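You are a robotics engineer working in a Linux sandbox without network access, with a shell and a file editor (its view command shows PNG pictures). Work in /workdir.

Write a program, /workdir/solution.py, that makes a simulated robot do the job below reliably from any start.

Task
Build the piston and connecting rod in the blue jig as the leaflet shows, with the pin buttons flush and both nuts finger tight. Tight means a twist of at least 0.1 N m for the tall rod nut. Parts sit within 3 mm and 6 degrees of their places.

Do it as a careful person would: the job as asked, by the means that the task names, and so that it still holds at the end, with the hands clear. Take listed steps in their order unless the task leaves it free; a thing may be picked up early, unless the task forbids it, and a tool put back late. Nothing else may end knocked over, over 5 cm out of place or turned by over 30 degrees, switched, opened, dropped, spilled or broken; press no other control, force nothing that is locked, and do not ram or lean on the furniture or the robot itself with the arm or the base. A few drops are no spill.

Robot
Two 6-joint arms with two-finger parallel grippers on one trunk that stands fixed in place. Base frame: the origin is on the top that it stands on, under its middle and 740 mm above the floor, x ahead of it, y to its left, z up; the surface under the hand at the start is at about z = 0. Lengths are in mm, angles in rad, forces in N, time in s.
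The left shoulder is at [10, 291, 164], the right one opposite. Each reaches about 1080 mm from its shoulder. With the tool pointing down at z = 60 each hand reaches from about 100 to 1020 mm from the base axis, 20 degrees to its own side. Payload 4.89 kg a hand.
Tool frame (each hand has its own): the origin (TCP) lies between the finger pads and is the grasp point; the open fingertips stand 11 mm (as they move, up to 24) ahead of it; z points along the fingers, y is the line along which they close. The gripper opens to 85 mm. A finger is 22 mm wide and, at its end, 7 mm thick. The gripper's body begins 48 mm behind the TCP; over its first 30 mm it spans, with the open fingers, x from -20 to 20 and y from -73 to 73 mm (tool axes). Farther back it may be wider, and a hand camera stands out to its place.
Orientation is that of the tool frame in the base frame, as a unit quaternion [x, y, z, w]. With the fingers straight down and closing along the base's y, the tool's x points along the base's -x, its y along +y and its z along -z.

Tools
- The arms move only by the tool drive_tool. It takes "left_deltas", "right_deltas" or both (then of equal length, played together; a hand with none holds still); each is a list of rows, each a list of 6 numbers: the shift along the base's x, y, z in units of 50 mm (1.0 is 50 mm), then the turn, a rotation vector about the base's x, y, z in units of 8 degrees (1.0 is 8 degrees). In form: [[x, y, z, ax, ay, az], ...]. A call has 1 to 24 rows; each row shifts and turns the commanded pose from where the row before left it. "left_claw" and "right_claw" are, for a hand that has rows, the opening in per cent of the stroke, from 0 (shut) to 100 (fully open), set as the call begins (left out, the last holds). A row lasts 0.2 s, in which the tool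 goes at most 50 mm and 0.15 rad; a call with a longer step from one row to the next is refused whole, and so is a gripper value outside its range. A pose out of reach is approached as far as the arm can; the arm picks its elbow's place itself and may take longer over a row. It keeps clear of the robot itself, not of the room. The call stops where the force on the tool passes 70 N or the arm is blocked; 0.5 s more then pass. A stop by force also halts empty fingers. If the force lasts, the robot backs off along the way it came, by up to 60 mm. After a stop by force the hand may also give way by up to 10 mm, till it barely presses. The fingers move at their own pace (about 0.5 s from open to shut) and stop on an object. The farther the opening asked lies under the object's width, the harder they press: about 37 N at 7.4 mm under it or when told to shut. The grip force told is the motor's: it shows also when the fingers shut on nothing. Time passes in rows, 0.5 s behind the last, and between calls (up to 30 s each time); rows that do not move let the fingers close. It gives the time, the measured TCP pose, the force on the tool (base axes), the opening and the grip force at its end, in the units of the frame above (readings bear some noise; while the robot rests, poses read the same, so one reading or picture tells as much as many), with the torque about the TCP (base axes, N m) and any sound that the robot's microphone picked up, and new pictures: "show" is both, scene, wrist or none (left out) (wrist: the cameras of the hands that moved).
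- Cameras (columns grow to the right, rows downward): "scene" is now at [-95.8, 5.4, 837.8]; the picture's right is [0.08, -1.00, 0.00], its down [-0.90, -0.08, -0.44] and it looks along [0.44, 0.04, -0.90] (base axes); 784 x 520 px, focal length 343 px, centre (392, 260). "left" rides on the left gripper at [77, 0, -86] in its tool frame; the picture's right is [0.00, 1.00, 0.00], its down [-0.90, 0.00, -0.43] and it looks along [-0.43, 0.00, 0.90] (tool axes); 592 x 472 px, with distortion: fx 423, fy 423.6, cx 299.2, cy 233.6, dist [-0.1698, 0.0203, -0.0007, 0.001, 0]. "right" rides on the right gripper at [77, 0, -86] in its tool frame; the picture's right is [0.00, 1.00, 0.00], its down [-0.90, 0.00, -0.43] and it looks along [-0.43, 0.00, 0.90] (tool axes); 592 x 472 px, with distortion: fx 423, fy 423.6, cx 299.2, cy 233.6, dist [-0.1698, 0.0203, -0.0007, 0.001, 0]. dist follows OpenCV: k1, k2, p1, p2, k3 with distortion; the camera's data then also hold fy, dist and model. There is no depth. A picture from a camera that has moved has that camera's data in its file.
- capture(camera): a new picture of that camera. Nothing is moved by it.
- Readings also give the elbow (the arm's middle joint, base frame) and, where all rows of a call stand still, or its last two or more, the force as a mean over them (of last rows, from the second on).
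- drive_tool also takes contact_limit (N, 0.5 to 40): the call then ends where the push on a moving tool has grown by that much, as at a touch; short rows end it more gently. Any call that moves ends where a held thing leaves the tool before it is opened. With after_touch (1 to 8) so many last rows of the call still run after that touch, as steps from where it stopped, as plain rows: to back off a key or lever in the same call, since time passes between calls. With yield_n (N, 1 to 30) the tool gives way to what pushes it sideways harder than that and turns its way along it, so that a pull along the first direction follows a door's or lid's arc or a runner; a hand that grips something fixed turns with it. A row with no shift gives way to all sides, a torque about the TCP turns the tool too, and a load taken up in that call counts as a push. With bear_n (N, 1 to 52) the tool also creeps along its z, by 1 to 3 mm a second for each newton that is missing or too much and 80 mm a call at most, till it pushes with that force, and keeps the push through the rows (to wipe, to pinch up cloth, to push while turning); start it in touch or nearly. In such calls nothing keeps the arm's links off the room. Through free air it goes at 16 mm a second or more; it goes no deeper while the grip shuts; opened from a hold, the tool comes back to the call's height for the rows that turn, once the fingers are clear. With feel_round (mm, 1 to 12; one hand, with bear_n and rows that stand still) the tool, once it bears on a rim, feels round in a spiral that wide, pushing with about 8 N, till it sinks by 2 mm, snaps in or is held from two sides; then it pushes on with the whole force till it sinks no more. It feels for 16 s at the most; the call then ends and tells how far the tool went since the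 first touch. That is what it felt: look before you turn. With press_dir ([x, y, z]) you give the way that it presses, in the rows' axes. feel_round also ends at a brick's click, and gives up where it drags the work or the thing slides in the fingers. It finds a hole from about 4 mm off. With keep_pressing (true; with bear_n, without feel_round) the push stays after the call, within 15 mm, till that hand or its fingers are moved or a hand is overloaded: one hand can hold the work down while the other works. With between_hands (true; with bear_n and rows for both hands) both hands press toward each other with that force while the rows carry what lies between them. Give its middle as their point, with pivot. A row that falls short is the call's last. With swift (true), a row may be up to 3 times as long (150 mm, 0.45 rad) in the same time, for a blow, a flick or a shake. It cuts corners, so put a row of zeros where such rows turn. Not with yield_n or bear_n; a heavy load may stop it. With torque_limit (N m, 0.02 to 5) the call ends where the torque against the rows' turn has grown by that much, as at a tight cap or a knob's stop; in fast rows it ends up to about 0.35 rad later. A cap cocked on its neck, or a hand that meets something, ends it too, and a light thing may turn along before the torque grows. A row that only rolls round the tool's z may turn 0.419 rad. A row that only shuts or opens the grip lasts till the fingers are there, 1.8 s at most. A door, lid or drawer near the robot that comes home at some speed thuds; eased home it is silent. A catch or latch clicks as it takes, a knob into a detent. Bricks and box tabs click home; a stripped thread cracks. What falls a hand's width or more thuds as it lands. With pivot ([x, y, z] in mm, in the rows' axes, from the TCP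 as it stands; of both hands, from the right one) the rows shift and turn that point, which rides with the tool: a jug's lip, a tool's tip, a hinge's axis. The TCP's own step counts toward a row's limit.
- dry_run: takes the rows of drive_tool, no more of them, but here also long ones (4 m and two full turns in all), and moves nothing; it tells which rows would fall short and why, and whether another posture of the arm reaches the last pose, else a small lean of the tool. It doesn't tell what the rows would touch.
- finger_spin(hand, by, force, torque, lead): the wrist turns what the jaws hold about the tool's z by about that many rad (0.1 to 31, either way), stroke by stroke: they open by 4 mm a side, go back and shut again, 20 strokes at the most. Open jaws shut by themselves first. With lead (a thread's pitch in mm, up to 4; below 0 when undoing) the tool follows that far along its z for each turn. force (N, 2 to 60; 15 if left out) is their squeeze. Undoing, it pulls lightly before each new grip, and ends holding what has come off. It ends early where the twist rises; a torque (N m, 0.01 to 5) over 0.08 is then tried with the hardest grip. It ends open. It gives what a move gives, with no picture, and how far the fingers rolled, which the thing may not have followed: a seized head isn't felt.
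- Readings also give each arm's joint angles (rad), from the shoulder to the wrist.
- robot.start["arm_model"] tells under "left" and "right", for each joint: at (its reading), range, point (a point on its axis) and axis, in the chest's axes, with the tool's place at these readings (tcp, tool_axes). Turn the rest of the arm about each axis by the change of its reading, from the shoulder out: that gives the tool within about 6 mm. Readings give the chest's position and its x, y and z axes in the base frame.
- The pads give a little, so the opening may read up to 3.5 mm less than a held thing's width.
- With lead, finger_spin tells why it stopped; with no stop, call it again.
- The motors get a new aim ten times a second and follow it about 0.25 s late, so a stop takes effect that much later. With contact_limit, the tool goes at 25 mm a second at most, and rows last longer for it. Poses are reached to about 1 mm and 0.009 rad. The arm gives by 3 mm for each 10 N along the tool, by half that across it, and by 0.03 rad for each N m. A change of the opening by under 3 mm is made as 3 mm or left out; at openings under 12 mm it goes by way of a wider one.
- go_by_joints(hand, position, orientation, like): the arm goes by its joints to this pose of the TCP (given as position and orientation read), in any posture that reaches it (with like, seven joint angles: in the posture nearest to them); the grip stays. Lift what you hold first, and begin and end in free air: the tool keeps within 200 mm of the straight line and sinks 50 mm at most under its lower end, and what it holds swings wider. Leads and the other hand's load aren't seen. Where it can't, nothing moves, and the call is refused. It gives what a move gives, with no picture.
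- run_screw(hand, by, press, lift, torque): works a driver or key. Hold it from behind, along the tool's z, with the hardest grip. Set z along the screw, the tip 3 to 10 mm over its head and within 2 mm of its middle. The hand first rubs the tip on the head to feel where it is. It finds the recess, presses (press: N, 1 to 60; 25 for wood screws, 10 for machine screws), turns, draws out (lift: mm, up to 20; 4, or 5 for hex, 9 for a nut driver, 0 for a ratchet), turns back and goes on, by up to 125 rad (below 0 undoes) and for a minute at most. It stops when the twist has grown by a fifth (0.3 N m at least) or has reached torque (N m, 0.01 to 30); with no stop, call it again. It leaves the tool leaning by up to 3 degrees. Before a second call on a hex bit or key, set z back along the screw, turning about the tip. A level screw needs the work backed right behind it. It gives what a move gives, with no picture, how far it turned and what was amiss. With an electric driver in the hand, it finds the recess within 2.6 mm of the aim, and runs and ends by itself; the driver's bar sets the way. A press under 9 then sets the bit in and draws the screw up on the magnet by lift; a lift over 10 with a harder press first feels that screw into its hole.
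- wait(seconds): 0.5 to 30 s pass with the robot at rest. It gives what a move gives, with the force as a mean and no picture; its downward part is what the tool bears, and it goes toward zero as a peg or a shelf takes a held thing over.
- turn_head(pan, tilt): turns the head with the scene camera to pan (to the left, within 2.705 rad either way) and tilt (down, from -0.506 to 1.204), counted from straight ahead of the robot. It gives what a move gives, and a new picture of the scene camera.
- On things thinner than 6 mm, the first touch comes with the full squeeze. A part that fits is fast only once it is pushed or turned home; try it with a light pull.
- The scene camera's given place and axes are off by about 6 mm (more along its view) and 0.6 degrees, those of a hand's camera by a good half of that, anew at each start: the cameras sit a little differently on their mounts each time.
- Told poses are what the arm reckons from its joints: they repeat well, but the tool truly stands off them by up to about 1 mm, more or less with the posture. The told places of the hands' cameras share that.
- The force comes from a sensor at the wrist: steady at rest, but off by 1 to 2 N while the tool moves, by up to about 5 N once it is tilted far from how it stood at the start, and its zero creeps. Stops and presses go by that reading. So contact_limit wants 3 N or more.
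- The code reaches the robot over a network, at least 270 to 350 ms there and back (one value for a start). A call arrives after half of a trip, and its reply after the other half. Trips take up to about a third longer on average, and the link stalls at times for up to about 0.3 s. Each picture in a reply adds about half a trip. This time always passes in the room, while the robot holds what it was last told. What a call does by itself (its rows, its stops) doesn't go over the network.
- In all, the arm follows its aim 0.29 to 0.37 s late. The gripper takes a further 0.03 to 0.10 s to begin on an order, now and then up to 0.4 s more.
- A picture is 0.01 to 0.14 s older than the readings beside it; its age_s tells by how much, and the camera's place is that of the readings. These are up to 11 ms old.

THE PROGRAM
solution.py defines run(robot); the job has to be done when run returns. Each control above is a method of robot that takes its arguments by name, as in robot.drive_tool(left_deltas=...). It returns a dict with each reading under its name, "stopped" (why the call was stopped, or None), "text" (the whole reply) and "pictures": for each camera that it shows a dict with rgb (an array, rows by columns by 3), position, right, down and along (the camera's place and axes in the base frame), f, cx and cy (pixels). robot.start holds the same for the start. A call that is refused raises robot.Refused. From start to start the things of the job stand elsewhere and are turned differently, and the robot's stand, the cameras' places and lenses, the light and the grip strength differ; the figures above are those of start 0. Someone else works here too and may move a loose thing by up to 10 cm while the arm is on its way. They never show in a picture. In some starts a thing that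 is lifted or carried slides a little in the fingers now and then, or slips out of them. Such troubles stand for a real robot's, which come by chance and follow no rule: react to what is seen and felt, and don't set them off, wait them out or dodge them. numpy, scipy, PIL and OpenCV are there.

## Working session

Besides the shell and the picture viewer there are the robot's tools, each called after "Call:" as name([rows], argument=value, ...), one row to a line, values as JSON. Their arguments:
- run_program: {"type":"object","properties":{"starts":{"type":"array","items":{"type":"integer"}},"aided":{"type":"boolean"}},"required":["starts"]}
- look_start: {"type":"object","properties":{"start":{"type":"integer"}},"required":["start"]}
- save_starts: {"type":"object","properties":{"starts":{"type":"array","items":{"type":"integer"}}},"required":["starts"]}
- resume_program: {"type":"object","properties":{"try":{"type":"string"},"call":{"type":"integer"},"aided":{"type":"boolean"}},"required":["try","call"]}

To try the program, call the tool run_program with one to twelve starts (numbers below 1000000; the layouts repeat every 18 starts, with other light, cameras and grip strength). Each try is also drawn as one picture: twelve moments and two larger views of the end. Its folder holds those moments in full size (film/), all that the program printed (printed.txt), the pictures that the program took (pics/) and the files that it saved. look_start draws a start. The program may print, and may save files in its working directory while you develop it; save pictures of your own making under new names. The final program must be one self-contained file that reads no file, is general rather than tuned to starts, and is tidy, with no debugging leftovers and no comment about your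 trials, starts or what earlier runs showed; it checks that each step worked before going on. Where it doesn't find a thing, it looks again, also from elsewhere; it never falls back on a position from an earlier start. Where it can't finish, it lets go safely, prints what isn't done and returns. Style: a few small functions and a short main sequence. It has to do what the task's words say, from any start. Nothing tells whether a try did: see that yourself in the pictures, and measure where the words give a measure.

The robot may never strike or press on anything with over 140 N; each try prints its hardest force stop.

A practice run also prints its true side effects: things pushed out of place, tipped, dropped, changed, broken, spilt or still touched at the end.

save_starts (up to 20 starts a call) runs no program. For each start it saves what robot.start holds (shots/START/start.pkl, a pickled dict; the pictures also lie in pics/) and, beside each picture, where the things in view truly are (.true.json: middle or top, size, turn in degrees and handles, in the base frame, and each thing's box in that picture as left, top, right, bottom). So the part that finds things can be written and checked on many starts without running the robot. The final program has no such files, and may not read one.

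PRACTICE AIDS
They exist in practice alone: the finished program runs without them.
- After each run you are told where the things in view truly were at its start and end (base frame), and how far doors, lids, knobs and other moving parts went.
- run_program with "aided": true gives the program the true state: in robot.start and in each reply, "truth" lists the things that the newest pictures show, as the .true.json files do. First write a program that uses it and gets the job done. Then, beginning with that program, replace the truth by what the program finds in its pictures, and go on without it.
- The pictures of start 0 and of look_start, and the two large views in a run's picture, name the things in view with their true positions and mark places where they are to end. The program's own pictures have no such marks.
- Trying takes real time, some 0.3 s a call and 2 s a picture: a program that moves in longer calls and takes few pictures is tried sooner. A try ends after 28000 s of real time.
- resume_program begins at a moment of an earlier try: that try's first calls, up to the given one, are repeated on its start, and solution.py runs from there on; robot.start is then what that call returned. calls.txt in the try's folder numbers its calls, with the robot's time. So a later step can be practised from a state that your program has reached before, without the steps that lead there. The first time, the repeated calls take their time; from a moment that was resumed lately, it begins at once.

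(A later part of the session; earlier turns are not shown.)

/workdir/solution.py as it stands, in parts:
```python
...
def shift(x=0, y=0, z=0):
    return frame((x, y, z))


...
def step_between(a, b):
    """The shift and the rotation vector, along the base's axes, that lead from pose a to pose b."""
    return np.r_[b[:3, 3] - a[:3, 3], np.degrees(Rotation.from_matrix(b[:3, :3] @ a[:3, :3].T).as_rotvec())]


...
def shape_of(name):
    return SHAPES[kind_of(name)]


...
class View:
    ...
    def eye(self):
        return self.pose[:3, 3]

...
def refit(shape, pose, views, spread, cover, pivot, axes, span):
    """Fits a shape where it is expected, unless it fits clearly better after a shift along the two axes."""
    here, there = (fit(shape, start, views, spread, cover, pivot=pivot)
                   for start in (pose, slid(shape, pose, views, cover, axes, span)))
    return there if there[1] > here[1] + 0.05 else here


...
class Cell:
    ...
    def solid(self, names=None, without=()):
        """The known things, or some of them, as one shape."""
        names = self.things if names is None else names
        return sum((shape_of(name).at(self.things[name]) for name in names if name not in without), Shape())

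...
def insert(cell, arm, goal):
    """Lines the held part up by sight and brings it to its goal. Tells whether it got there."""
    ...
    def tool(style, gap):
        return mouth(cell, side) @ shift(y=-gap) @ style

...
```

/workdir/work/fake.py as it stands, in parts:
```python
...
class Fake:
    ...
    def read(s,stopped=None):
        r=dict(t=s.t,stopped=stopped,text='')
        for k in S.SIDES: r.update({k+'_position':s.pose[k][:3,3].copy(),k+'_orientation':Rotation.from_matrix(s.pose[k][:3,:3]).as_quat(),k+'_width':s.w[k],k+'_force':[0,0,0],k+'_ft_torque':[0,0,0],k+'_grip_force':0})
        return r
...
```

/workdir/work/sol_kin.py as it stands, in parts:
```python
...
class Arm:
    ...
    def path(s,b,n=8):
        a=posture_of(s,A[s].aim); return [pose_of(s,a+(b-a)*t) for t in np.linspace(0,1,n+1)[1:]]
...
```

```bash
cd /workdir; grep -h "in hand rod" runs/036_*/log.txt runs/035_*/log.txt | awk '{printf "%s ", $NF}'; echo; grep " pic " runs/036_start202/log.txt | awk '$1>235 && $1<480' | tr '\n' ';'; awk '$1>236 && $1<270' runs/036_start202/moves.txt | cut -c1-170; n=$(grep " pic " runs/036_start202/log.txt | awk '$1==255.6{print $3}'); m=$(grep " pic " runs/036_start202/log.txt | awk '$1==475.4{print $3}'); python3 work/dv.py 036_start202 $n,$((n+1)),$m -c 3
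```

```text
0.60 0.63 0.48 0.50 0.52 0.55 0.51 0.61 0.52 0.62 0.66 0.65 0.62 0.64 0.60 0.65 0.55 0.51 0.62 0.66 0.70 0.65 0.64 0.59 0.70 0.66 0.60 0.63 
 255.6 pic 22 left; 311.2 pic 23 left; 357.8 pic 24 left; 406.7 pic 25 left; 422.3 pic 26 left; 427.9 pic 27 left; 434.6 pic 28 left; 441.2 pic 29 left; 446.8 pic 30 left; 461.0 pic 31 left; 475.4 pic 32 left; 237.3 left n8 [271.8 -68.2 185.9 | -126.0 -128.2 -0.2] miss (-0.09 -0.15 25.4 0.04 -0.27 0.00) F (0.00 -1.2 -2.6) w 64.5 {'contact_limit': 7} stopped in row 4 (left hand
 238.5 left n1 [272.0 -67.9 189.4 | -126.1 -128.3 -0.0] miss (0.20 0.30 0.50 -0.16 -0.00 0.00) F (0.30 -0.70 -2.9) w 64.5   
 240.3 left n9 [273.9 -66.5 185.8 | -126.0 -128.2 -0.0] miss (-0.16 0.12 25.3 -0.04 -0.19 0.00) F (0.60 -1.6 -2.6) w 64.5 {'contact_limit': 7} stopped in row 5 (left hand
 241.5 left n1 [274.2 -66.1 188.8 | -126.0 -128.2 -0.2] miss (0.30 0.40 0.00 0.08 -0.08 -0.00) F (-0.10 -0.90 -2.5) w 64.5   
 243.4 left n10 [275.9 -70.9 186.3 | -126.3 -127.2 0.4] miss (0.50 -0.26 25.8 0.19 0.38 -0.56) F (0.30 0.00 -2.8) w 64.5 {'contact_limit': 7} stopped in row 5 (left hand)
 244.7 left n1 [275.7 -70.8 189.2 | -126.3 -127.2 0.2] miss (-0.20 0.10 -0.10 0.00 -0.16 -0.00) F (-0.30 -0.20 -2.4) w 64.5   
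 246.6 left n10 [271.3 -71.4 185.6 | -125.4 -128.6 -0.2] miss (-0.07 0.58 25.1 0.12 -0.18 0.49) F (0.00 -0.60 -2.7) w 64.5 {'contact_limit': 7} stopped in row 5 (left han
 247.8 left n1 [271.2 -71.4 188.2 | -125.4 -128.6 -0.4] miss (-0.10 -0.00 -0.40 0.08 -0.08 -0.00) F (0.30 -0.90 -3.1) w 64.5   
 249.4 left n8 [269.7 -68.4 185.4 | 126.3 128.3 -0.4] miss (-0.33 -0.44 24.9 -0.37 -0.19 -0.08) F (0.70 -0.20 -2.5) w 64.5 {'contact_limit': 7} stopped in row 4 (left han
 250.6 left n1 [269.4 -68.4 187.8 | 126.3 128.3 -0.4] miss (-0.30 -0.00 -0.60 0.00 0.00 0.00) F (0.50 -1.1 -2.3) w 64.5   
 255.6 left n19 [273.8 -68.5 283.1 | -126.2 -128.2 0.4] miss (1.1 0.80 0.62 0.08 0.08 -0.00) F (0.50 -0.60 -3.0) w 64.5 {'contact_limit': 25}  
 258.0 left n1 [273.9 -67.5 283.1 | -125.3 -128.6 0.7] miss (0.97 1.2 1.2 0.13 0.20 -0.18) F (0.20 -0.60 -2.4) w 64.5   
 259.3 left n1 [273.9 -68.7 282.3 | -125.3 -128.6 0.7] miss (0.97 -0.00 0.37 0.13 0.20 -0.18) F (0.50 -0.90 -2.8) w 64.5   
 260.6 left n1 [272.6 -68.3 282.5 | -125.3 -128.6 0.7] miss (-0.33 0.40 0.57 0.13 0.20 -0.18) F (1.0 -0.90 -2.6) w 64.5   
 266.4 left n24 [273.3 -68.9 192.6 | -124.8 -129.1 0.7] miss (0.37 -0.20 1.1 0.13 0.20 0.30) F (-0.10 0.10 -2.1) w 64.5 {'contact_limit': 7}  
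 268.2 left n8 [273.1 -68.7 184.9 | -124.8 -129.1 0.9] miss (0.17 0.00 25.0 0.05 0.28 0.30) F (0.00 -1.3 -2.0) w 64.5 {'contact_limit': 7} stopped in row 4 (left hand): t
 269.4 left n1 [273.2 -68.9 187.3 | -124.8 -129.1 0.9] miss (0.10 -0.20 -0.60 0.00 0.00 0.00) F (0.00 -0.10 -2.4) w 64.5   
```

View /workdir/work/m.png

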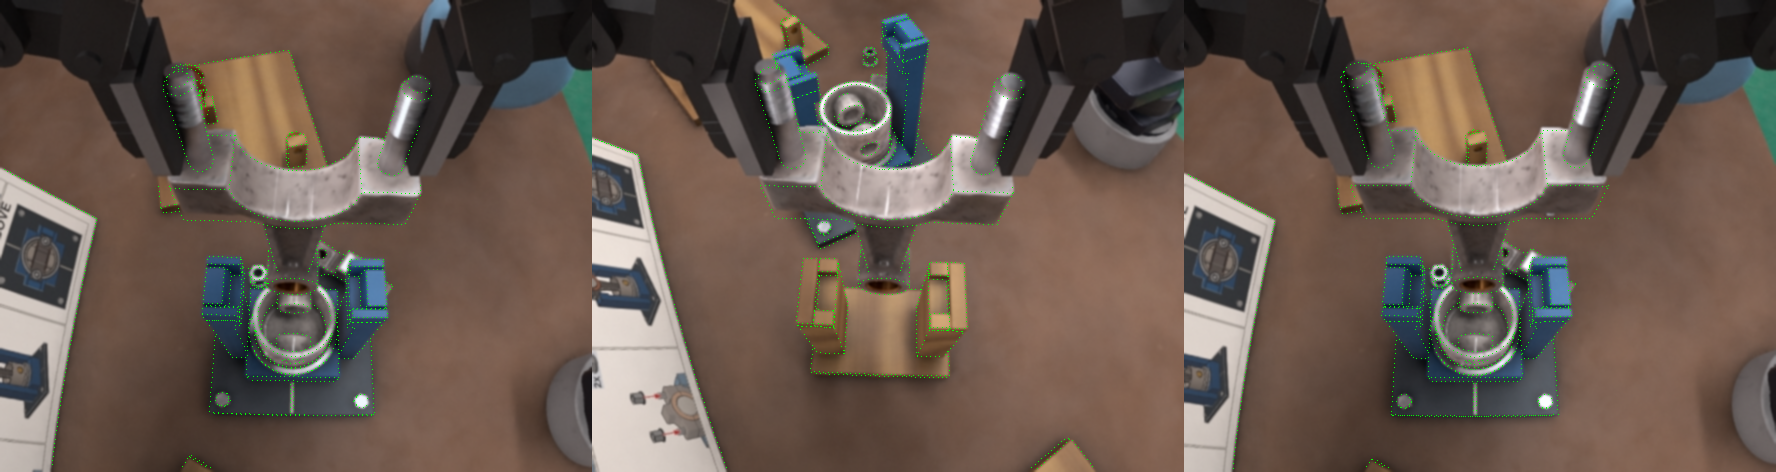

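```bash
cd /workdir; export OMP_NUM_THREADS=1 OPENBLAS_NUM_THREADS=1; cat > work/t_yaw.py <<'E'
import sys,re,glob,numpy as np
sys.path.insert(0,'/workdir'); sys.path.insert(0,'/workdir/work')
import solution as S, dv
from numpy.linalg import inv
part=sys.argv[1]
for run in sorted(glob.glob('runs/036_*'))+sorted(glob.glob('runs/035_*'))[:int(sys.argv[2])]:
    L=open(run+'/log.txt').read().split('\n'); out=[]
    for i,l in enumerate(L):
        if 'in hand '+part in l:
            n=int(L[i-1].split()[2]); v,d=dv.get(run[5:],n)
            shape,held,pivot=S.shape_of(d['holds']),v.tool@inv(d['grip']),d['grip']@S.shift(z=18)
            r=[]
            for sp in (0.7,3):
                pose,q=S.refit(shape,held,[v],(1.5,0.2,1.5,0.7,3,sp),dv.solid(d),pivot,v.tool[:3,[0,2]].T,6)
                r.append('%+.1f q%.2f'%(S.step_between(np.eye(4),inv(held@pivot)@pose@pivot)[5],q))
            out.append(' / '.join(r))
    print(run[5:],' | '.join(out))
E
python3 work/t_yaw.py rod 12; grep "confirm rod\|in hand rod\|feed rod" runs/036_start202/log.txt | head -3; grep -h "feed rod" runs/036_*/log.txt runs/035_*/log.txt | awk '$4=="(0.00"{printf "%s ", $7}'
```

```text
036_start199 +0.0 q0.05 / -0.4 q0.04
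036_start200 +0.1 q0.63 / +0.1 q0.63
036_start202 +1.0 q0.48 / +3.3 q0.56 | +0.7 q0.50 / +2.2 q0.54 | +0.7 q0.52 / +2.0 q0.56 | +0.5 q0.55 / +1.6 q0.55 | +0.3 q0.51 / +0.3 q0.50 | +0.2 q0.61 / +0.3 q0.62
036_start204 +0.0 q0.52 / +0.1 q0.53
036_start205 -0.1 q0.62 / -0.1 q0.62
036_start208 +0.1 q0.66 / +0.1 q0.66
036_start209 +0.1 q0.65 / +0.2 q0.66
036_start210 -0.0 q0.62 / -0.1 q0.61
036_start211 -0.2 q0.64 / -0.3 q0.64
036_start212 +0.0 q0.60 / +0.0 q0.61
036_start214 +0.1 q0.65 / +0.1 q0.65
036_start216 +0.0 q0.55 / +0.0 q0.55 | +1.5 q0.51 / +2.4 q0.60
035_start100 
035_start102 -0.2 q0.62 / -0.3 q0.62
035_start105 +0.0 q0.66 / +0.0 q0.66
035_start107 -0.0 q0.70 / +0.0 q0.69
035_start127 +0.0 q0.00 / +0.0 q0.00
035_start133 +0.1 q0.64 / +0.1 q0.64
035_start90 
035_start92 -0.3 q0.59 / -0.4 q0.60
035_start93 -0.1 q0.70 / -0.1 q0.69
035_start95 -0.1 q0.05 / -0.9 q0.05
035_start98 +0.2 q0.60 / +0.2 q0.60
035_start99 +0.1 q0.13 / +0.2 q0.13
 193.4 confirm rod [0.0 -0.1 0.1 | -0.0 0.0 0.1] 0.73
 209.3 in hand rod (-0.28 -0.98 -4.5 -0.21 -0.35 -0.95) -> (-0.05 -0.64 -3.6) 0.48
 219.5 feed rod (0.00 0.00 0.00) 9.42 (0.80 -1.9 -2.3) 
7.61 0.80 9.42 9.97 6.46 6.41 4.14 1.50 -0.05 0.09 1.44 0.35 -0.63 7.87 7.45 0.97 15.37 7.94 7.42 8.65 0.18 0.62 0.96 -0.02 -0.19 0.34 7.94 -0.06 
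```

```bash
cd /workdir; wc -l src/*.py; cat src/build.sh
```

```text
   174 src/10_geometry.py
   127 src/20_models.py
   185 src/25_robot.py
   156 src/30_vision.py
   250 src/35_search.py
   255 src/40_arms.py
   130 src/50_find.py
    60 src/55_seats.py
   235 src/60_plan.py
   588 src/70_job.py
    46 src/90_main.py
   111 src/dev.py
  2317 total
#!/bin/sh
# usage: build.sh dev [state.pkl to resume from] | final
cd /workdir/src
if [ "$1" = final ]; then cat [1-9]*.py | grep -v '# dev$' > ../solution.py
else cat [1-9]*.py dev.py > ../solution.py
  [ -n "$2" ] && python3 -c "print('RESUME =', repr(open('/workdir/$2','rb').read()))" >> ../solution.py
fi
cd ..; python3 -c "import solution" && wc -l solution.py
```

```bash
cd /workdir; cat src/70_job.py
```

```text
# ---------------------------------------------------------------- taking and putting

PECKS = [(0, 0)] + arc(1.5, 90, 390, 6) + arc(3, 90, 360, 4)
# How far short of its goal a part may stop, and how far beyond it is fed, where these are not 5 and 15.
LEEWAYS = {"piston": (2.2, 15), "nut": (2.2, 15), "pin": (5, 8), "button": (2.2, 1)}


def confirm(cell, name, view):
    """Fits a part anew in a close view, by way of its holder if it is in one. Raises a setback if it is gone."""
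    for thing in ([KEPT[name][0]] if name in cell.kept else []) + [name]:
        shape, pose = cell.shape(thing), cell.things[thing]
        cover = cell.solid(without=[thing] + cell.parts_in(thing))
        if len(outline(view, shape.at(pose), cover)[0]) < 25:
            continue
        spread = (0.7, 0.7, 0.2, 0.01, 0.01, 1.5) if thing in cell.kept else (3, 3, 0.3, 0.01, 0.01, 6)
        pose, quality = refit(shape, pose, [view], spread, cover, level_pivot(shape, pose), LEVEL, 5)
        note("confirm", thing, inv(cell.things[thing]) @ pose, quality)  # dev
        if quality < 0.33:
            cell.forget(thing)
            raise Setback(f"the {thing} is not where it was")
        cell.place(thing, pose)


def post_of(cell, name):
    """The board in whose post a button still sits, else None."""
    if kind_of(name) == "button":
        board, seat = KEPT[name]
        return board if apart(cell.last_seen[board] @ seat, cell.things[name])[0] < 10 else None


def draw_out(cell, arm, board):
    """Draws the held button out of its post, with a wiggle if the light board is seen to come along."""
    name, start, shape, drawn = arm.holds, arm.aim, cell.shape(board), 0
    for wiggle in (0, 4):
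        was, stem = cell.last_seen[board], arm.aim @ inv(arm.grip) @ shift(y=11)
        about = frame(stem[:3, 3], was[:3, :3])
        steps = (shift(0, (drawn - 18) * k / 12, -0.5 * (not wiggle)) @ turn("z", wiggle * np.sin(k * np.pi / 3))
                 for k in range(13))
        arm.glide([about @ step @ inv(about) @ arm.aim for step in steps], contact_limit=20)
        cover = cell.solid(without=[board] + cell.parts_in(board))
        cell.place(board, refit(shape, was, [cell.look(arm)], FLAT, cover, level_pivot(shape, was), LEVEL, 20)[0])
        drawn = -(inv(cell.things[board] @ KEPT[name][1]) @ arm.pose @ inv(arm.grip))[1, 3]
        note("draw out", drawn, inv(was) @ cell.things[board], arm.reading[arm.side + "_force"])  # dev
        if drawn > 14:
            return
    arm.move([start], 4, contact_limit=20)
    arm.holds, arm.exit = None, start @ shift(z=-HOVER)
    cell.kept.append(name)
    cell.forget(board)
    raise Setback(f"the {name} sticks in its post")


def take(cell, name, goals, arms, least=0.3):
    """Picks a part up so that it can go to one of the goals. Gives the arm, or None if there is no such grasp."""
    board = post_of(cell, name)
    way_out = frame(18 * cell.last_seen[board][:3, :3] @ OUT if board else 15 * UP)
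    for arm, grasp, goal in islice(plans(cell, name, goals, arms, least), 100):
        tool, end = cell.things[name] @ grasp.pose, goal.pose @ grasp.pose
        free = way_out @ tool
        then = [tool, free, raised(free, 280), frame(goal.way) @ end, end]
        if travel(cell, arm, tool @ shift(z=-HOVER), grasp.opening, then):
            break
    else:
        return None
    note("take", name, arm.side, grasp.pose, grasp.opening, grasp.cost, tilts([cell.things[name], goal.pose], [grasp], 180).ravel())  # dev
    arm.exit = arm.aim
    confirm(cell, name, cell.look(arm))
    tool = cell.things[name] @ grasp.pose
    cell.foiled.append(tool)
    if name not in cell.kept and cell.room(arm, None, [name]).clearance(tool, grasp.width) < least - 1.3:
        raise Setback(f"the {name} lies too tightly for this grasp")
    cell.forget(name)
    arm.settle(tool @ shift(z=-HOVER))
    if not arm.glide([tool], 5, contact_limit=9):
        arm.settle(tool)
    if apart(arm.pose, tool)[0] > 2.5:
        raise Setback(f"the fingers are held up on their way to the {name}")
    arm.set_jaws(0)
    if abs(arm.width - grasp.width) > 2.4:
        arm.set_jaws(grasp.opening)
        raise Setback(f"the fingers missed the {name}")
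    arm.holds, arm.grip, arm.span, arm.exit = name, grasp.pose, arm.width, None
    cell.foiled.clear()
    if board:
        draw_out(cell, arm, board)
    else:
        arm.move([way_out @ tool], 4, contact_limit=20)
    return arm


def check_hold(cell, arm):
    """Raises a setback if the part has left the fingers."""
    if arm.holds is not None and arm.width < 5:
        name, arm.holds = arm.holds, None
        cell.last_seen[name] = shift(*arm.pose[:2, 3])
        raise Setback(f"the {name} slipped out of the fingers")


def grip_seen(cell, arm, view):
    """The grip on the held part as the hand's own camera shows it, for the part may have slid.

    The picture tells little along the line of sight, so there the slide is taken to be downward."""
    shape, held, pivot = shape_of(arm.holds), view.tool @ inv(arm.grip), arm.grip @ shift(z=18)
    here, lower = (refit(shape, shift(z=-drop) @ held, [view], (1.5, 0.2, 1.5, 0.7, 3, 0.7), cell.solid(), pivot,
                         view.tool[:3, [0, 2]].T, 6) for drop in (0, 10))
    pose, quality = lower if lower[1] > here[1] + 0.07 else here
    was, now = apply(held, middle(shape)), apply(pose, middle(shape))
    sight, weights = unit(now - view.eye), np.array([4, 4, 0.04])
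    depth = (was - now) * weights @ sight / (sight * weights @ sight + (arm.width / 60) ** 4)
    note("in hand", arm.holds, step_between(held @ pivot, pose @ pivot), "->", now + depth * sight - was, quality)  # dev
    return inv(frame(depth * sight) @ pose) @ view.tool if quality > 0.25 else arm.grip


def sighted(cell, view, guides, held=Shape()):
    """The shift from where the guides are known to be to where this view has them."""
    if not guides:
        return np.eye(4)
    error, quality = refit(cell.solid(guides), np.eye(4), [view], (1.5, 1.5, 0.3, 0.01, 0.01, 2.5),
                           cell.solid(without=guides) + held, frame(cell.things[guides[0]][:3, 3]), LEVEL, 3)
    note("sighted", guides[0], inv(cell.things[guides[0]]) @ error @ cell.things[guides[0]], quality)  # dev
    return error if quality > 0.25 else np.eye(4)


def inspect(cell, arm, name, goal):
    """Notes where a part that was just let go is seen, provided that it is seen near its goal."""
    view, shape = cell.look(arm), shape_of(name)
    view.pose = inv(sighted(cell, view, goal.guides, shape.at(goal.pose))) @ view.pose
    pose, quality = fit(shape, goal.pose, [view], (1, 1, 1, 2, 2, 2), cell.solid(), pivot=frame(middle(shape)))
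    note("inspect", name, inv(goal.pose) @ pose, quality, evidence(shape, pose, [view], cell.solid()))  # dev
    if quality > 0.3:
        cell.place(name, pose)


def feed(arm, end, way):
    """Feeds the held part against `way` till it stops, and a little to each side where that is short of the end.

    The longer this takes, the more it lets pass: on a lead-in, the part slides the rest by itself."""
    side, (short, beyond) = unit(np.cross(way, (0.01, 0.02, 1))), LEEWAYS.get(kind_of(arm.holds), (5, 15))
    for count, aside in enumerate(np.array(PECKS) @ (side, np.cross(side, way))):
        start = frame(aside + way * ((arm.aim - end)[:3, 3] @ way)) @ end
        arm.glide([start, frame(aside - beyond * way) @ end], 2 + 2 * way[2], contact_limit=7)
        note("feed", arm.holds, aside, (arm.pose - end)[:3, 3] @ way, arm.reading[arm.side + "_force"], bore(arm.reading))  # dev
        if (arm.pose - end)[:3, 3] @ way < max(short, 2.2 + 0.3 * count) or arm.width < 5:
            return True
        arm.glide([frame(3 * way) @ arm.aim])
    return False


def insert(cell, arm, goal):
    """Lines the held part up by sight and brings it to its goal. Tells whether it got there."""
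    for _ in range(2):
        check_hold(cell, arm)
        view = cell.look(arm)
        arm.grip = grip_seen(cell, arm, view)
        if putting_cost(cell.room(arm, None), goal, arm.grip, arm.width, -1.5) == np.inf:
            note("slid too far", [cell.room(arm, s).clearance(goal.pose @ arm.grip @ shift(z=-z), arm.width) for s in (None, FAR_ASIDE) for z in (0, 40)])  # dev
            return False
        end = sighted(cell, view, goal.guides, shape_of(arm.holds).at(view.tool @ inv(arm.grip))) @ goal.pose @ arm.grip
        end = disturbed(cell, end, unit(goal.way), goal)  # dev
        arm.exit = frame(goal.way) @ end
        arm.settle(arm.exit)
        if not goal.guides:
            arm.glide([shift(z=-10) @ end], 4, contact_limit=7)
        if not goal.guides or feed(arm, end, unit(goal.way)):
            check_hold(cell, arm)
            return True
        arm.back_off()
    note("does not go in")  # dev
    return False


def approach(cell, arm, goals):
    """Carries the held part to where it sets out for one of the goals. Gives that goal, or None."""
    for goal in islice(placings(cell, arm, goals), 10):
        end = goal.pose @ arm.grip
        start = frame(goal.way) @ end
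        if max(apart(arm.aim, start)) < 8 or travel(cell, arm, start, then=retreat(end)):
            return goal


def let_go(cell, arm, place):
    name, arm.holds, arm.exit = arm.holds, None, arm.aim @ shift(z=-HOVER)
    cell.last_seen[name] = place
    arm.set_jaws(arm.width + SPARE)
    arm.back_off()


def put(cell, arm, goal):
    """Brings the held part from where it sets out to its goal and lets it go. Tells whether it did."""
    name, slack = arm.holds, arm.force
    if goal is None or not insert(cell, arm, goal):
        return False
    push = (arm.force - slack) @ unit(goal.way)
    if goal.guides == ["piston"] and push > 2:  # A button that is let go under load is flung out.
        arm.glide([frame(min(0.35 * push, 2) * unit(goal.way)) @ arm.pose])
        note("unload", push, (arm.force - slack) @ unit(goal.way), bore(arm.reading))  # dev
    let_go(cell, arm, goal.pose)
    if goal.guides == ["piston"]:
        cell.place(name, frame(-6 * unit(goal.way)) @ goal.pose)
    elif goal.guides:
        inspect(cell, arm, name, goal)
    return True


def let_down(cell, arm):
    """Lowers the held part onto a free spot until it touches, however it hangs in the jaws, and lets it go."""
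    size = norm(np.ptp(shape_of(arm.holds).triangles, axis=(0, 1)))
    for (spot, _), yaw in product(free_spots(cell, arm.holds), (0, 90, 270)):
        low = spot @ shift(z=tip_reach(0) + 3) @ turn("z", yaw) @ DOWN
        if travel(cell, arm, shift(z=size + 10) @ low, then=[low]):
            arm.glide([low], 5, contact_limit=5)
            return let_go(cell, arm, spot)
    raise Setback(f"there is nowhere to put the {arm.holds}")


def set_aside(cell, arm, goals=None):
    """Sets the held part down where it can well be taken anew."""
    cell.other(arm).back_off()
    goals = goals or spare_goals(cell, arm.holds)
    if not any(put(cell, arm, approach(cell, arm, goals)) for _ in range(2)):
        let_down(cell, arm)


def recover(cell):
    """Notes what has slipped, loosens empty jaws and takes the hands out of tight places."""
    for arm in cell.arms:
        with suppress(Setback):
            check_hold(cell, arm)
        if arm.holds is None and arm.opening == 0:
            arm.set_jaws(arm.width + 4)
        arm.back_off()
        if arm.fault([raised(arm.aim, 250)]):
            arm.glide([frame(15 * unit((330, 0, 200) - arm.aim[:3, 3])) @ arm.aim], 4, contact_limit=7)


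def empty_hands(cell):
    recover(cell)
    for arm in cell.arms:
        if arm.holds is not None:
            set_aside(cell, arm)


def know(cell, name):
    """Finds a part again if its place is not known."""
    if name in cell.things or cell.holder(name):
        return
    if name in cell.kept:
        find(cell, KEPT[name][0], [])
    else:
        haunts = [cell.last_seen[name]] + [goal_of(cell, name).pose] * (name not in IN_THE_BORE)
        if name in KEPT:
            haunts.append(cell.last_seen[KEPT[name][0]] @ KEPT[name][1])
        find(cell, name, [], haunts)


def is_seated(cell, name):
    if name in cell.things and name not in cell.built and sits_at(name, cell.things[name], goal_of(cell, name)):
        cell.place(name, goal_of(cell, name).pose)
        cell.built.append(name)
    return name in cell.built


def slide_out(cell, name):
    """Draws a loose part out of a nook with one fingertip. Tells whether there was a way to."""
    def tightness(arm, hook):
        cost = rooms[arm][0].crowding(retreat(hook.pose), hook.opening)
        way = line(hook.pose, frame(hook.slide) @ hook.pose, 10)
        return cost + rooms[arm][1].crowding(way + retreat(way[-1]), hook.opening) if cost < np.inf else cost

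    was, centre = cell.things[name], middle(shape_of(name))
    rooms = {arm: (cell.room(arm), cell.room(arm, without=[name])) for arm in cell.free_arms()}
    options = ((cost + cell.chance.uniform(0, 15), arm, hook)
               for arm in rooms for cost, hook in hooks(rooms[arm][1], name, was))
    for _, arm, hook in islice(cheapest(options, tightness), 30):
        if travel(cell, arm, hook.pose @ shift(z=-HOVER), hook.opening, [hook.pose, frame(hook.slide) @ hook.pose]):
            break
    else:
        return False
    note("slide out", name, arm.side, hook.pose, hook.opening, hook.sink, hook.slide, _)  # dev
    arm.exit = arm.aim
    confirm(cell, name, cell.look(arm))
    tool = frame(apply(cell.things[name] - was, centre)) @ hook.pose
    cell.place(name, frame(hook.slide) @ was)
    cell.forget(name)
    arm.settle(tool @ shift(z=-HOVER))
    if not arm.glide([tool], 5, contact_limit=7):
        arm.settle(tool)
        arm.glide([shift(z=-hook.sink) @ tool], 1, contact_limit=4)
        arm.glide([frame(hook.slide) @ arm.aim], 3, contact_limit=12)
        arm.glide([frame(4 * UP - 2 * unit(hook.slide)) @ arm.aim])
    arm.exit = arm.aim @ shift(z=-HOVER)
    arm.back_off()
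    cell.foiled.clear()
    return True


def rearrange(cell, name):
    """Moves a part that cannot be taken straight to its seat to where it can be taken better."""
    goals = spare_goals(cell, name)
    for least in (0.3, 0.3, -1.5):
        if least < 0 and name not in cell.kept and slide_out(cell, name):
            return
        arm = take(cell, name, goals, cell.free_arms(), least)
        if arm is not None:
            return set_aside(cell, arm, goals)
        empty_hands(cell)
    cell.foiled.clear()
    cell.forget(KEPT[name][0] if name in cell.kept else name)
    raise Setback(f"the {name} cannot be taken")


def bring(cell, name):
    """Carries a part to where it sets out for its seat, and stays there. Gives the arm and the goal.

    Where that cannot be done, it makes it easier for the next attempt and raises a setback."""
    arms, goals = seating_arms(cell, name), [goal_of(cell, name)]
    arm = cell.holder(name) or take(cell, name, goals, arms)
    goal = approach(cell, arm, goals) if arm in arms else None
    if goal is not None:
        arm.busy = True
        return arm, goal
    if arm is None:
        rearrange(cell, name)
    else:
        set_aside(cell, arm)
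    raise Setback(f"the {name} could not be brought to its seat")


def seat(cell, arm, goal):
    """Puts the held part into its seat, or else aside. Tells whether it is seated."""
    name = arm.holds
    if not put(cell, arm, goal):
        set_aside(cell, arm)
    return is_seated(cell, name)


def install(cell, name):
    know(cell, name)
    return is_seated(cell, name) or seat(cell, *bring(cell, name))


# ---------------------------------------------------------------- pin and buttons

# Ways to push at the bore: the jaws' opening, how far the hand is set off sideways and how far it reaches in.
TO_THE_RIM, INTO_THE_BORE = (6, (0,), 0), (22, (-14.7, 14.7), 5.5)
FLUSH, OVERSHOOT = 26.5, 1.3


def mouth(cell, side):
    """The pose of a button that sits flush on this side."""
    return cell.things["jig"] @ turn("z", 90 + 90 * side) @ shift(0, -FLUSH, PIN_LEVEL)


def pushing_poses(opening, offsets, sink):
    """Yields a cost and the tool's pose at the bore's mouth, with the corners of the tips about `sink` inside."""
    for tilt, lean, flip, offset in product((15, 22, 30, 45), (0, -25, 25), (0, 180), offsets):
        corner = turn("y", lean) @ turn("x", 2 * tilt) @ shift(z=-sink) @ turn("x", -tilt) @ shift(offset, 0, -1)
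        tool = corner @ turn("z", 90) @ DOWN @ shift(11, 0, -tip_reach(opening)) @ turn("z", flip)
        yield abs(tilt - 30) + abs(lean) + flip / 4, tool


def press(cell, side, manner):
    """Pushes at what is in the bore on one side, with both fingertips or with the corner of one. The hand stays."""
    def tool(style, gap):
        return mouth(cell, side) @ shift(y=-gap) @ style

    def tightness(style):
        return 4 * room.crowding([tool(style, gap) for gap in (34, 15, -2)], manner[0], 1)

    arm = arm_beside(cell, side)
    room = cell.room(arm, without=IN_THE_BORE + ("piston",))
    for _, style in cheapest(pushing_poses(*manner), tightness):
        if travel(cell, arm, tool(style, 34), manner[0], [tool(style, 0)]):
            break
    else:
        raise Setback(f"the {arm.side} hand cannot reach the bore")
    arm.exit, arm.busy = tool(style, 34), True
    arm.settle(arm.exit)
    for force in (7, 12, 18):
        arm.glide([tool(style, -3)], 2, contact_limit=force)
        proud = (inv(mouth(cell, side)) @ (tool(style, 0) - arm.pose))[1, 3]
        note("press", side, manner[2], style, proud, arm.reading[arm.side + "_force"], arm.reading["stopped"] is not None, bore(arm.reading))  # dev
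        if proud < force / 3.5 + 3 * (manner is TO_THE_RIM and cell.other(arm).busy):
            return arm
    raise Setback("something stands out of the bore")


def fit_pin(cell):
    if not install(cell, "pin"):
        return False
    press(cell, -1, INTO_THE_BORE).back_off()
    cell.place("pin", cell.things["jig"] @ shift(z=PIN_LEVEL))
    return True


def has_button(cell, side, face):
    """Whether the hand on this side sees brass, from where it is or else from beside the jig."""
    arm = arm_beside(cell, side)
    arm.set_jaws(40)
    cell.place(BUTTONS[side], face)
    seen = shows_brass(cell.look(arm), face) or any(
        shows_brass(view, face) for view in look_at(cell, face[:3, 3], 200, heading(face[:, 1]), 35))
    if not seen:
        cell.forget(BUTTONS[side])
        note("BUTTON LOST", side)  # dev
    return seen


def push_pin_over(cell, side):
    """Has the hand on this side push the pin up to the bore's other mouth, and stay against it.

    It pushes at its button if that is in, and else with that button's stem, held beside the pin's hole."""
    if BUTTONS[side] in cell.built:
        return press(cell, side, INTO_THE_BORE)
    know(cell, BUTTONS[side])
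    arm, goal = bring(cell, BUTTONS[side])
    if not insert(cell, arm, goal._replace(pose=frame(4 * cell.things["jig"][:3, 0]) @ goal.pose)):
        set_aside(cell, arm)
        raise Setback("the pin cannot be pushed over")
    return arm


def fit_button(cell, side):
    """A button tips out when it is let go unless its stem is well inside the pin, so the pin is pushed to meet it."""
    know(cell, BUTTONS[side])
    arm, goal = bring(cell, BUTTONS[side])
    helper = push_pin_over(cell, -side)
    if not seat(cell, arm, goal):
        return False
    helper.back_off()
    return has_button(cell, side, goal.pose)


def fit_buttons(cell):
    """Fits the buttons that are missing and presses both flush.

    The first hand sinks its button a little too far, which the second makes good once the first has left."""
    if not all(name in cell.built or fit_button(cell, side) for side, name in BUTTONS.items()):
        return False
    first, second = (press(cell, side, TO_THE_RIM) for side in BUTTONS)
    first.back_off()
    second.glide([frame(OVERSHOOT * mouth(cell, 1)[:3, 1]) @ second.pose], contact_limit=7)
    note("centred", bore(second.reading))  # dev
    second.back_off()
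    return all([has_button(cell, side, mouth(cell, side)) for side in BUTTONS])


# ---------------------------------------------------------------- big end

def square_up(cell):
    """Pinches the gauge and the shells' flanges into line with the rod. Tells whether they are."""
    big_end, length = cell.things["jig"] @ shift(z=SPLIT_LEVEL), 26
    tools = ((effort(arm, big_end[:3, 3]) + abs(tilt), arm,
              big_end @ turn("z", yaw) @ turn("y", tilt) @ DOWN @ shift(z=20 - tip_reach(length)))
             for arm, yaw, tilt in product(cell.arms, (0, 180), (0, -15, 15, -30, 30)))
    for _, arm, tool in cheapest(tools, lambda arm, tool: cell.room(arm).crowding(retreat(tool), 56)):
        if travel(cell, arm, tool @ shift(z=-60), 56, [tool]):
            break
    else:
        raise Setback("no hand can reach the big end")
    tool = sighted(cell, cell.look(arm), ["jig"] + cell.built) @ tool
    arm.exit = tool @ shift(z=-60)
    arm.settle(arm.exit)
    arm.move([tool], 5, contact_limit=9)
    arm.settle(tool)
    arm.set_jaws(0)
    in_line = abs(arm.width - length) < 2.4
    note("square up", arm.side, tool, arm.width, arm.reading[arm.side + "_force"])  # dev
    arm.set_jaws(length + SPARE)
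    arm.back_off()
    return in_line


def fit_cap(cell):
    """The cap lands on the upper shell's flange if that lies off the middle, so that is put right after a failure."""
    if install(cell, "cap"):
        return True
    square_up(cell)
    return False


# ---------------------------------------------------------------- nuts

NUT_SEAT, TIP_LEVEL, NUT_OPENING, STROKE = 171.7, 181.6, 17, 240
AIMED_TWIST, LEAST_TWIST = 0.145, 0.115
# A stroke's angle, its angle for each row and the rise in twist that ends it.
LONG_STROKE, SHORT_STROKE = (STROKE, 22, 0.12), (STROKE / 2, 6.5, 0.08)


def over(stud, yaw, level=TIP_LEVEL):
    """The tool's pose over a stud, with the fingertips at this level."""
    return frame((*stud[:2, 3], level), stud[:3, :3]) @ turn("z", yaw) @ DOWN @ shift(z=-tip_reach(13))


def roll(arm, stud, opening, start, end, levels, pace, **limits):
    """Sets the jaws and rolls the hand about the stud, with the tips at one level before, two on the way, one after."""
    way = np.linspace((start, levels[1]), (end, levels[2]), 2 + int(abs(end - start) / pace))
    steps = [(start, levels[0])] * 2 + list(way) + [(end, levels[3])]
    return arm.drive([over(stud, *step) for step in steps], opening, **limits)


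def nut_height(cell, name, view, stud):
    """How far a nut stands over its seat."""
    seat = frame((*stud[:2, 3], NUT_SEAT))
    pose, quality = max((fit(SHAPES["nut"], seat @ shift(z=z) @ turn("z", yaw), [view], (0.3, 0.3, 1.5, 0.3, 0.3, 8),
                             cell.solid(without=[name])) for z, yaw in product((0, 2.5, 5, 7.5), (0, 20, 40))),
                        key=lambda result: result[1])
    note("nut height", inv(seat) @ pose, quality)  # dev
    if quality < 0.3:
        cell.forget(name)
        raise Setback(f"the {name} is not on its stud")
    cell.place(name, pose)
    return pose[2, 3] - NUT_SEAT


def hand_over(cell, name, stud):
    """Brings a hand over a nut so that it can roll through a whole stroke. Gives the arm and its yaw."""
    def unease(arm, yaw):
        middle_roll = abs(posture_of(arm.side, over(stud, yaw - STROKE / 2))[5])
        sweep = [over(stud, yaw - angle, 200) for angle in range(0, STROKE + 1, 40)]
        return middle_roll + rooms[arm].crowding(sweep, 25, -50) if middle_roll < 50 else np.inf

    rooms = {arm: cell.room(arm, without=[name]) for arm in cell.arms}
    starts = ((3 * effort(arm, stud[:3, 3]), arm, yaw) for arm in cell.arms for yaw in range(30, 360, 60))
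    for _, arm, yaw in cheapest(starts, unease):
        if travel(cell, arm, over(stud, yaw, 222), 24, [over(stud, yaw - angle) for angle in (0, 120, 240)]):
            return arm, yaw
    raise Setback(f"no hand can turn the {name}")


def takes_twist(arm, slack):
    """Twists the held nut on in small steps till it is tight, runs free or weak jaws have slipped round.

    Tells whether it is tight."""
    twists = [arm.twist - slack]
    while twists[-1] < AIMED_TWIST and len(twists) < (16 if max(np.abs(twists[-4:])) > 0.045 else 4):
        arm.drive([arm.aim @ turn("z", 4)], 0)
        twists.append(arm.twist - slack)
    note("twists", twists, arm.width, arm.reading[arm.side + "_grip_force"])  # dev
    return max(twists) > LEAST_TWIST


def turn_nut(arm, stud, yaw, height):
    """Turns a nut by a few strokes, which are short and slow near its seat. Tells whether that made it tight."""
    low, top, high = TIP_LEVEL, TIP_LEVEL + 0.8, TIP_LEVEL + 6
    arm.set_jaws(NUT_OPENING + 1)
    arm.move([over(stud, yaw, top)], 5, contact_limit=9)
    for _ in range(6):
        arm.settle(over(stud, yaw, top), (1.2, 2))
        slack, (angle, pace, limit) = arm.twist, LONG_STROKE if height > THREAD_PITCH else SHORT_STROKE
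        stopped = roll(arm, stud, 0, yaw, yaw - angle, (top, top, low, low), pace, torque_limit=limit)
        note("stroke", height, arm.twist - slack, arm.width, (stopped or "")[:50], bore(arm.reading))  # dev
        if (stopped or arm.twist - slack > 0.05) and takes_twist(arm, slack):
            arm.set_jaws(NUT_OPENING)
            return True
        angle = 150 - step_between(over(stud, yaw - 150), arm.aim)[5]
        if arm.width < 10 or roll(arm, stud, NUT_OPENING, yaw - angle, yaw, (low, high, high, top), 22):
            break
        height -= THREAD_PITCH * angle / 360
    return False


def tighten(cell, name):
    """Turns a nut on for a while. Tells whether it is then tight, and is seen on its seat."""
    def sight():
        view = cell.look(arm)
        seen = sighted(cell, view, [part for part in goal.guides if part != name], cell.solid([name])) @ stud
        return seen, nut_height(cell, name, view, seen)

    goal = goal_of(cell, name)
    stud = goal.pose @ turn("z", -30)
    arm, yaw = hand_over(cell, name, stud)
    seen, height = sight()
    arm.exit = over(seen, yaw, 222)
    arm.settle(arm.exit)
    tight = turn_nut(arm, seen, yaw, height)
    arm.back_off()
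    return tight and sight()[1] < 2


def fit_nut(cell, name):
    """The strokes shake the buttons out bit by bit, so these are pressed back before each spell of turning."""
    if not install(cell, name):
        return False
    persist(cell, fit_buttons)
    return tighten(cell, name)
```

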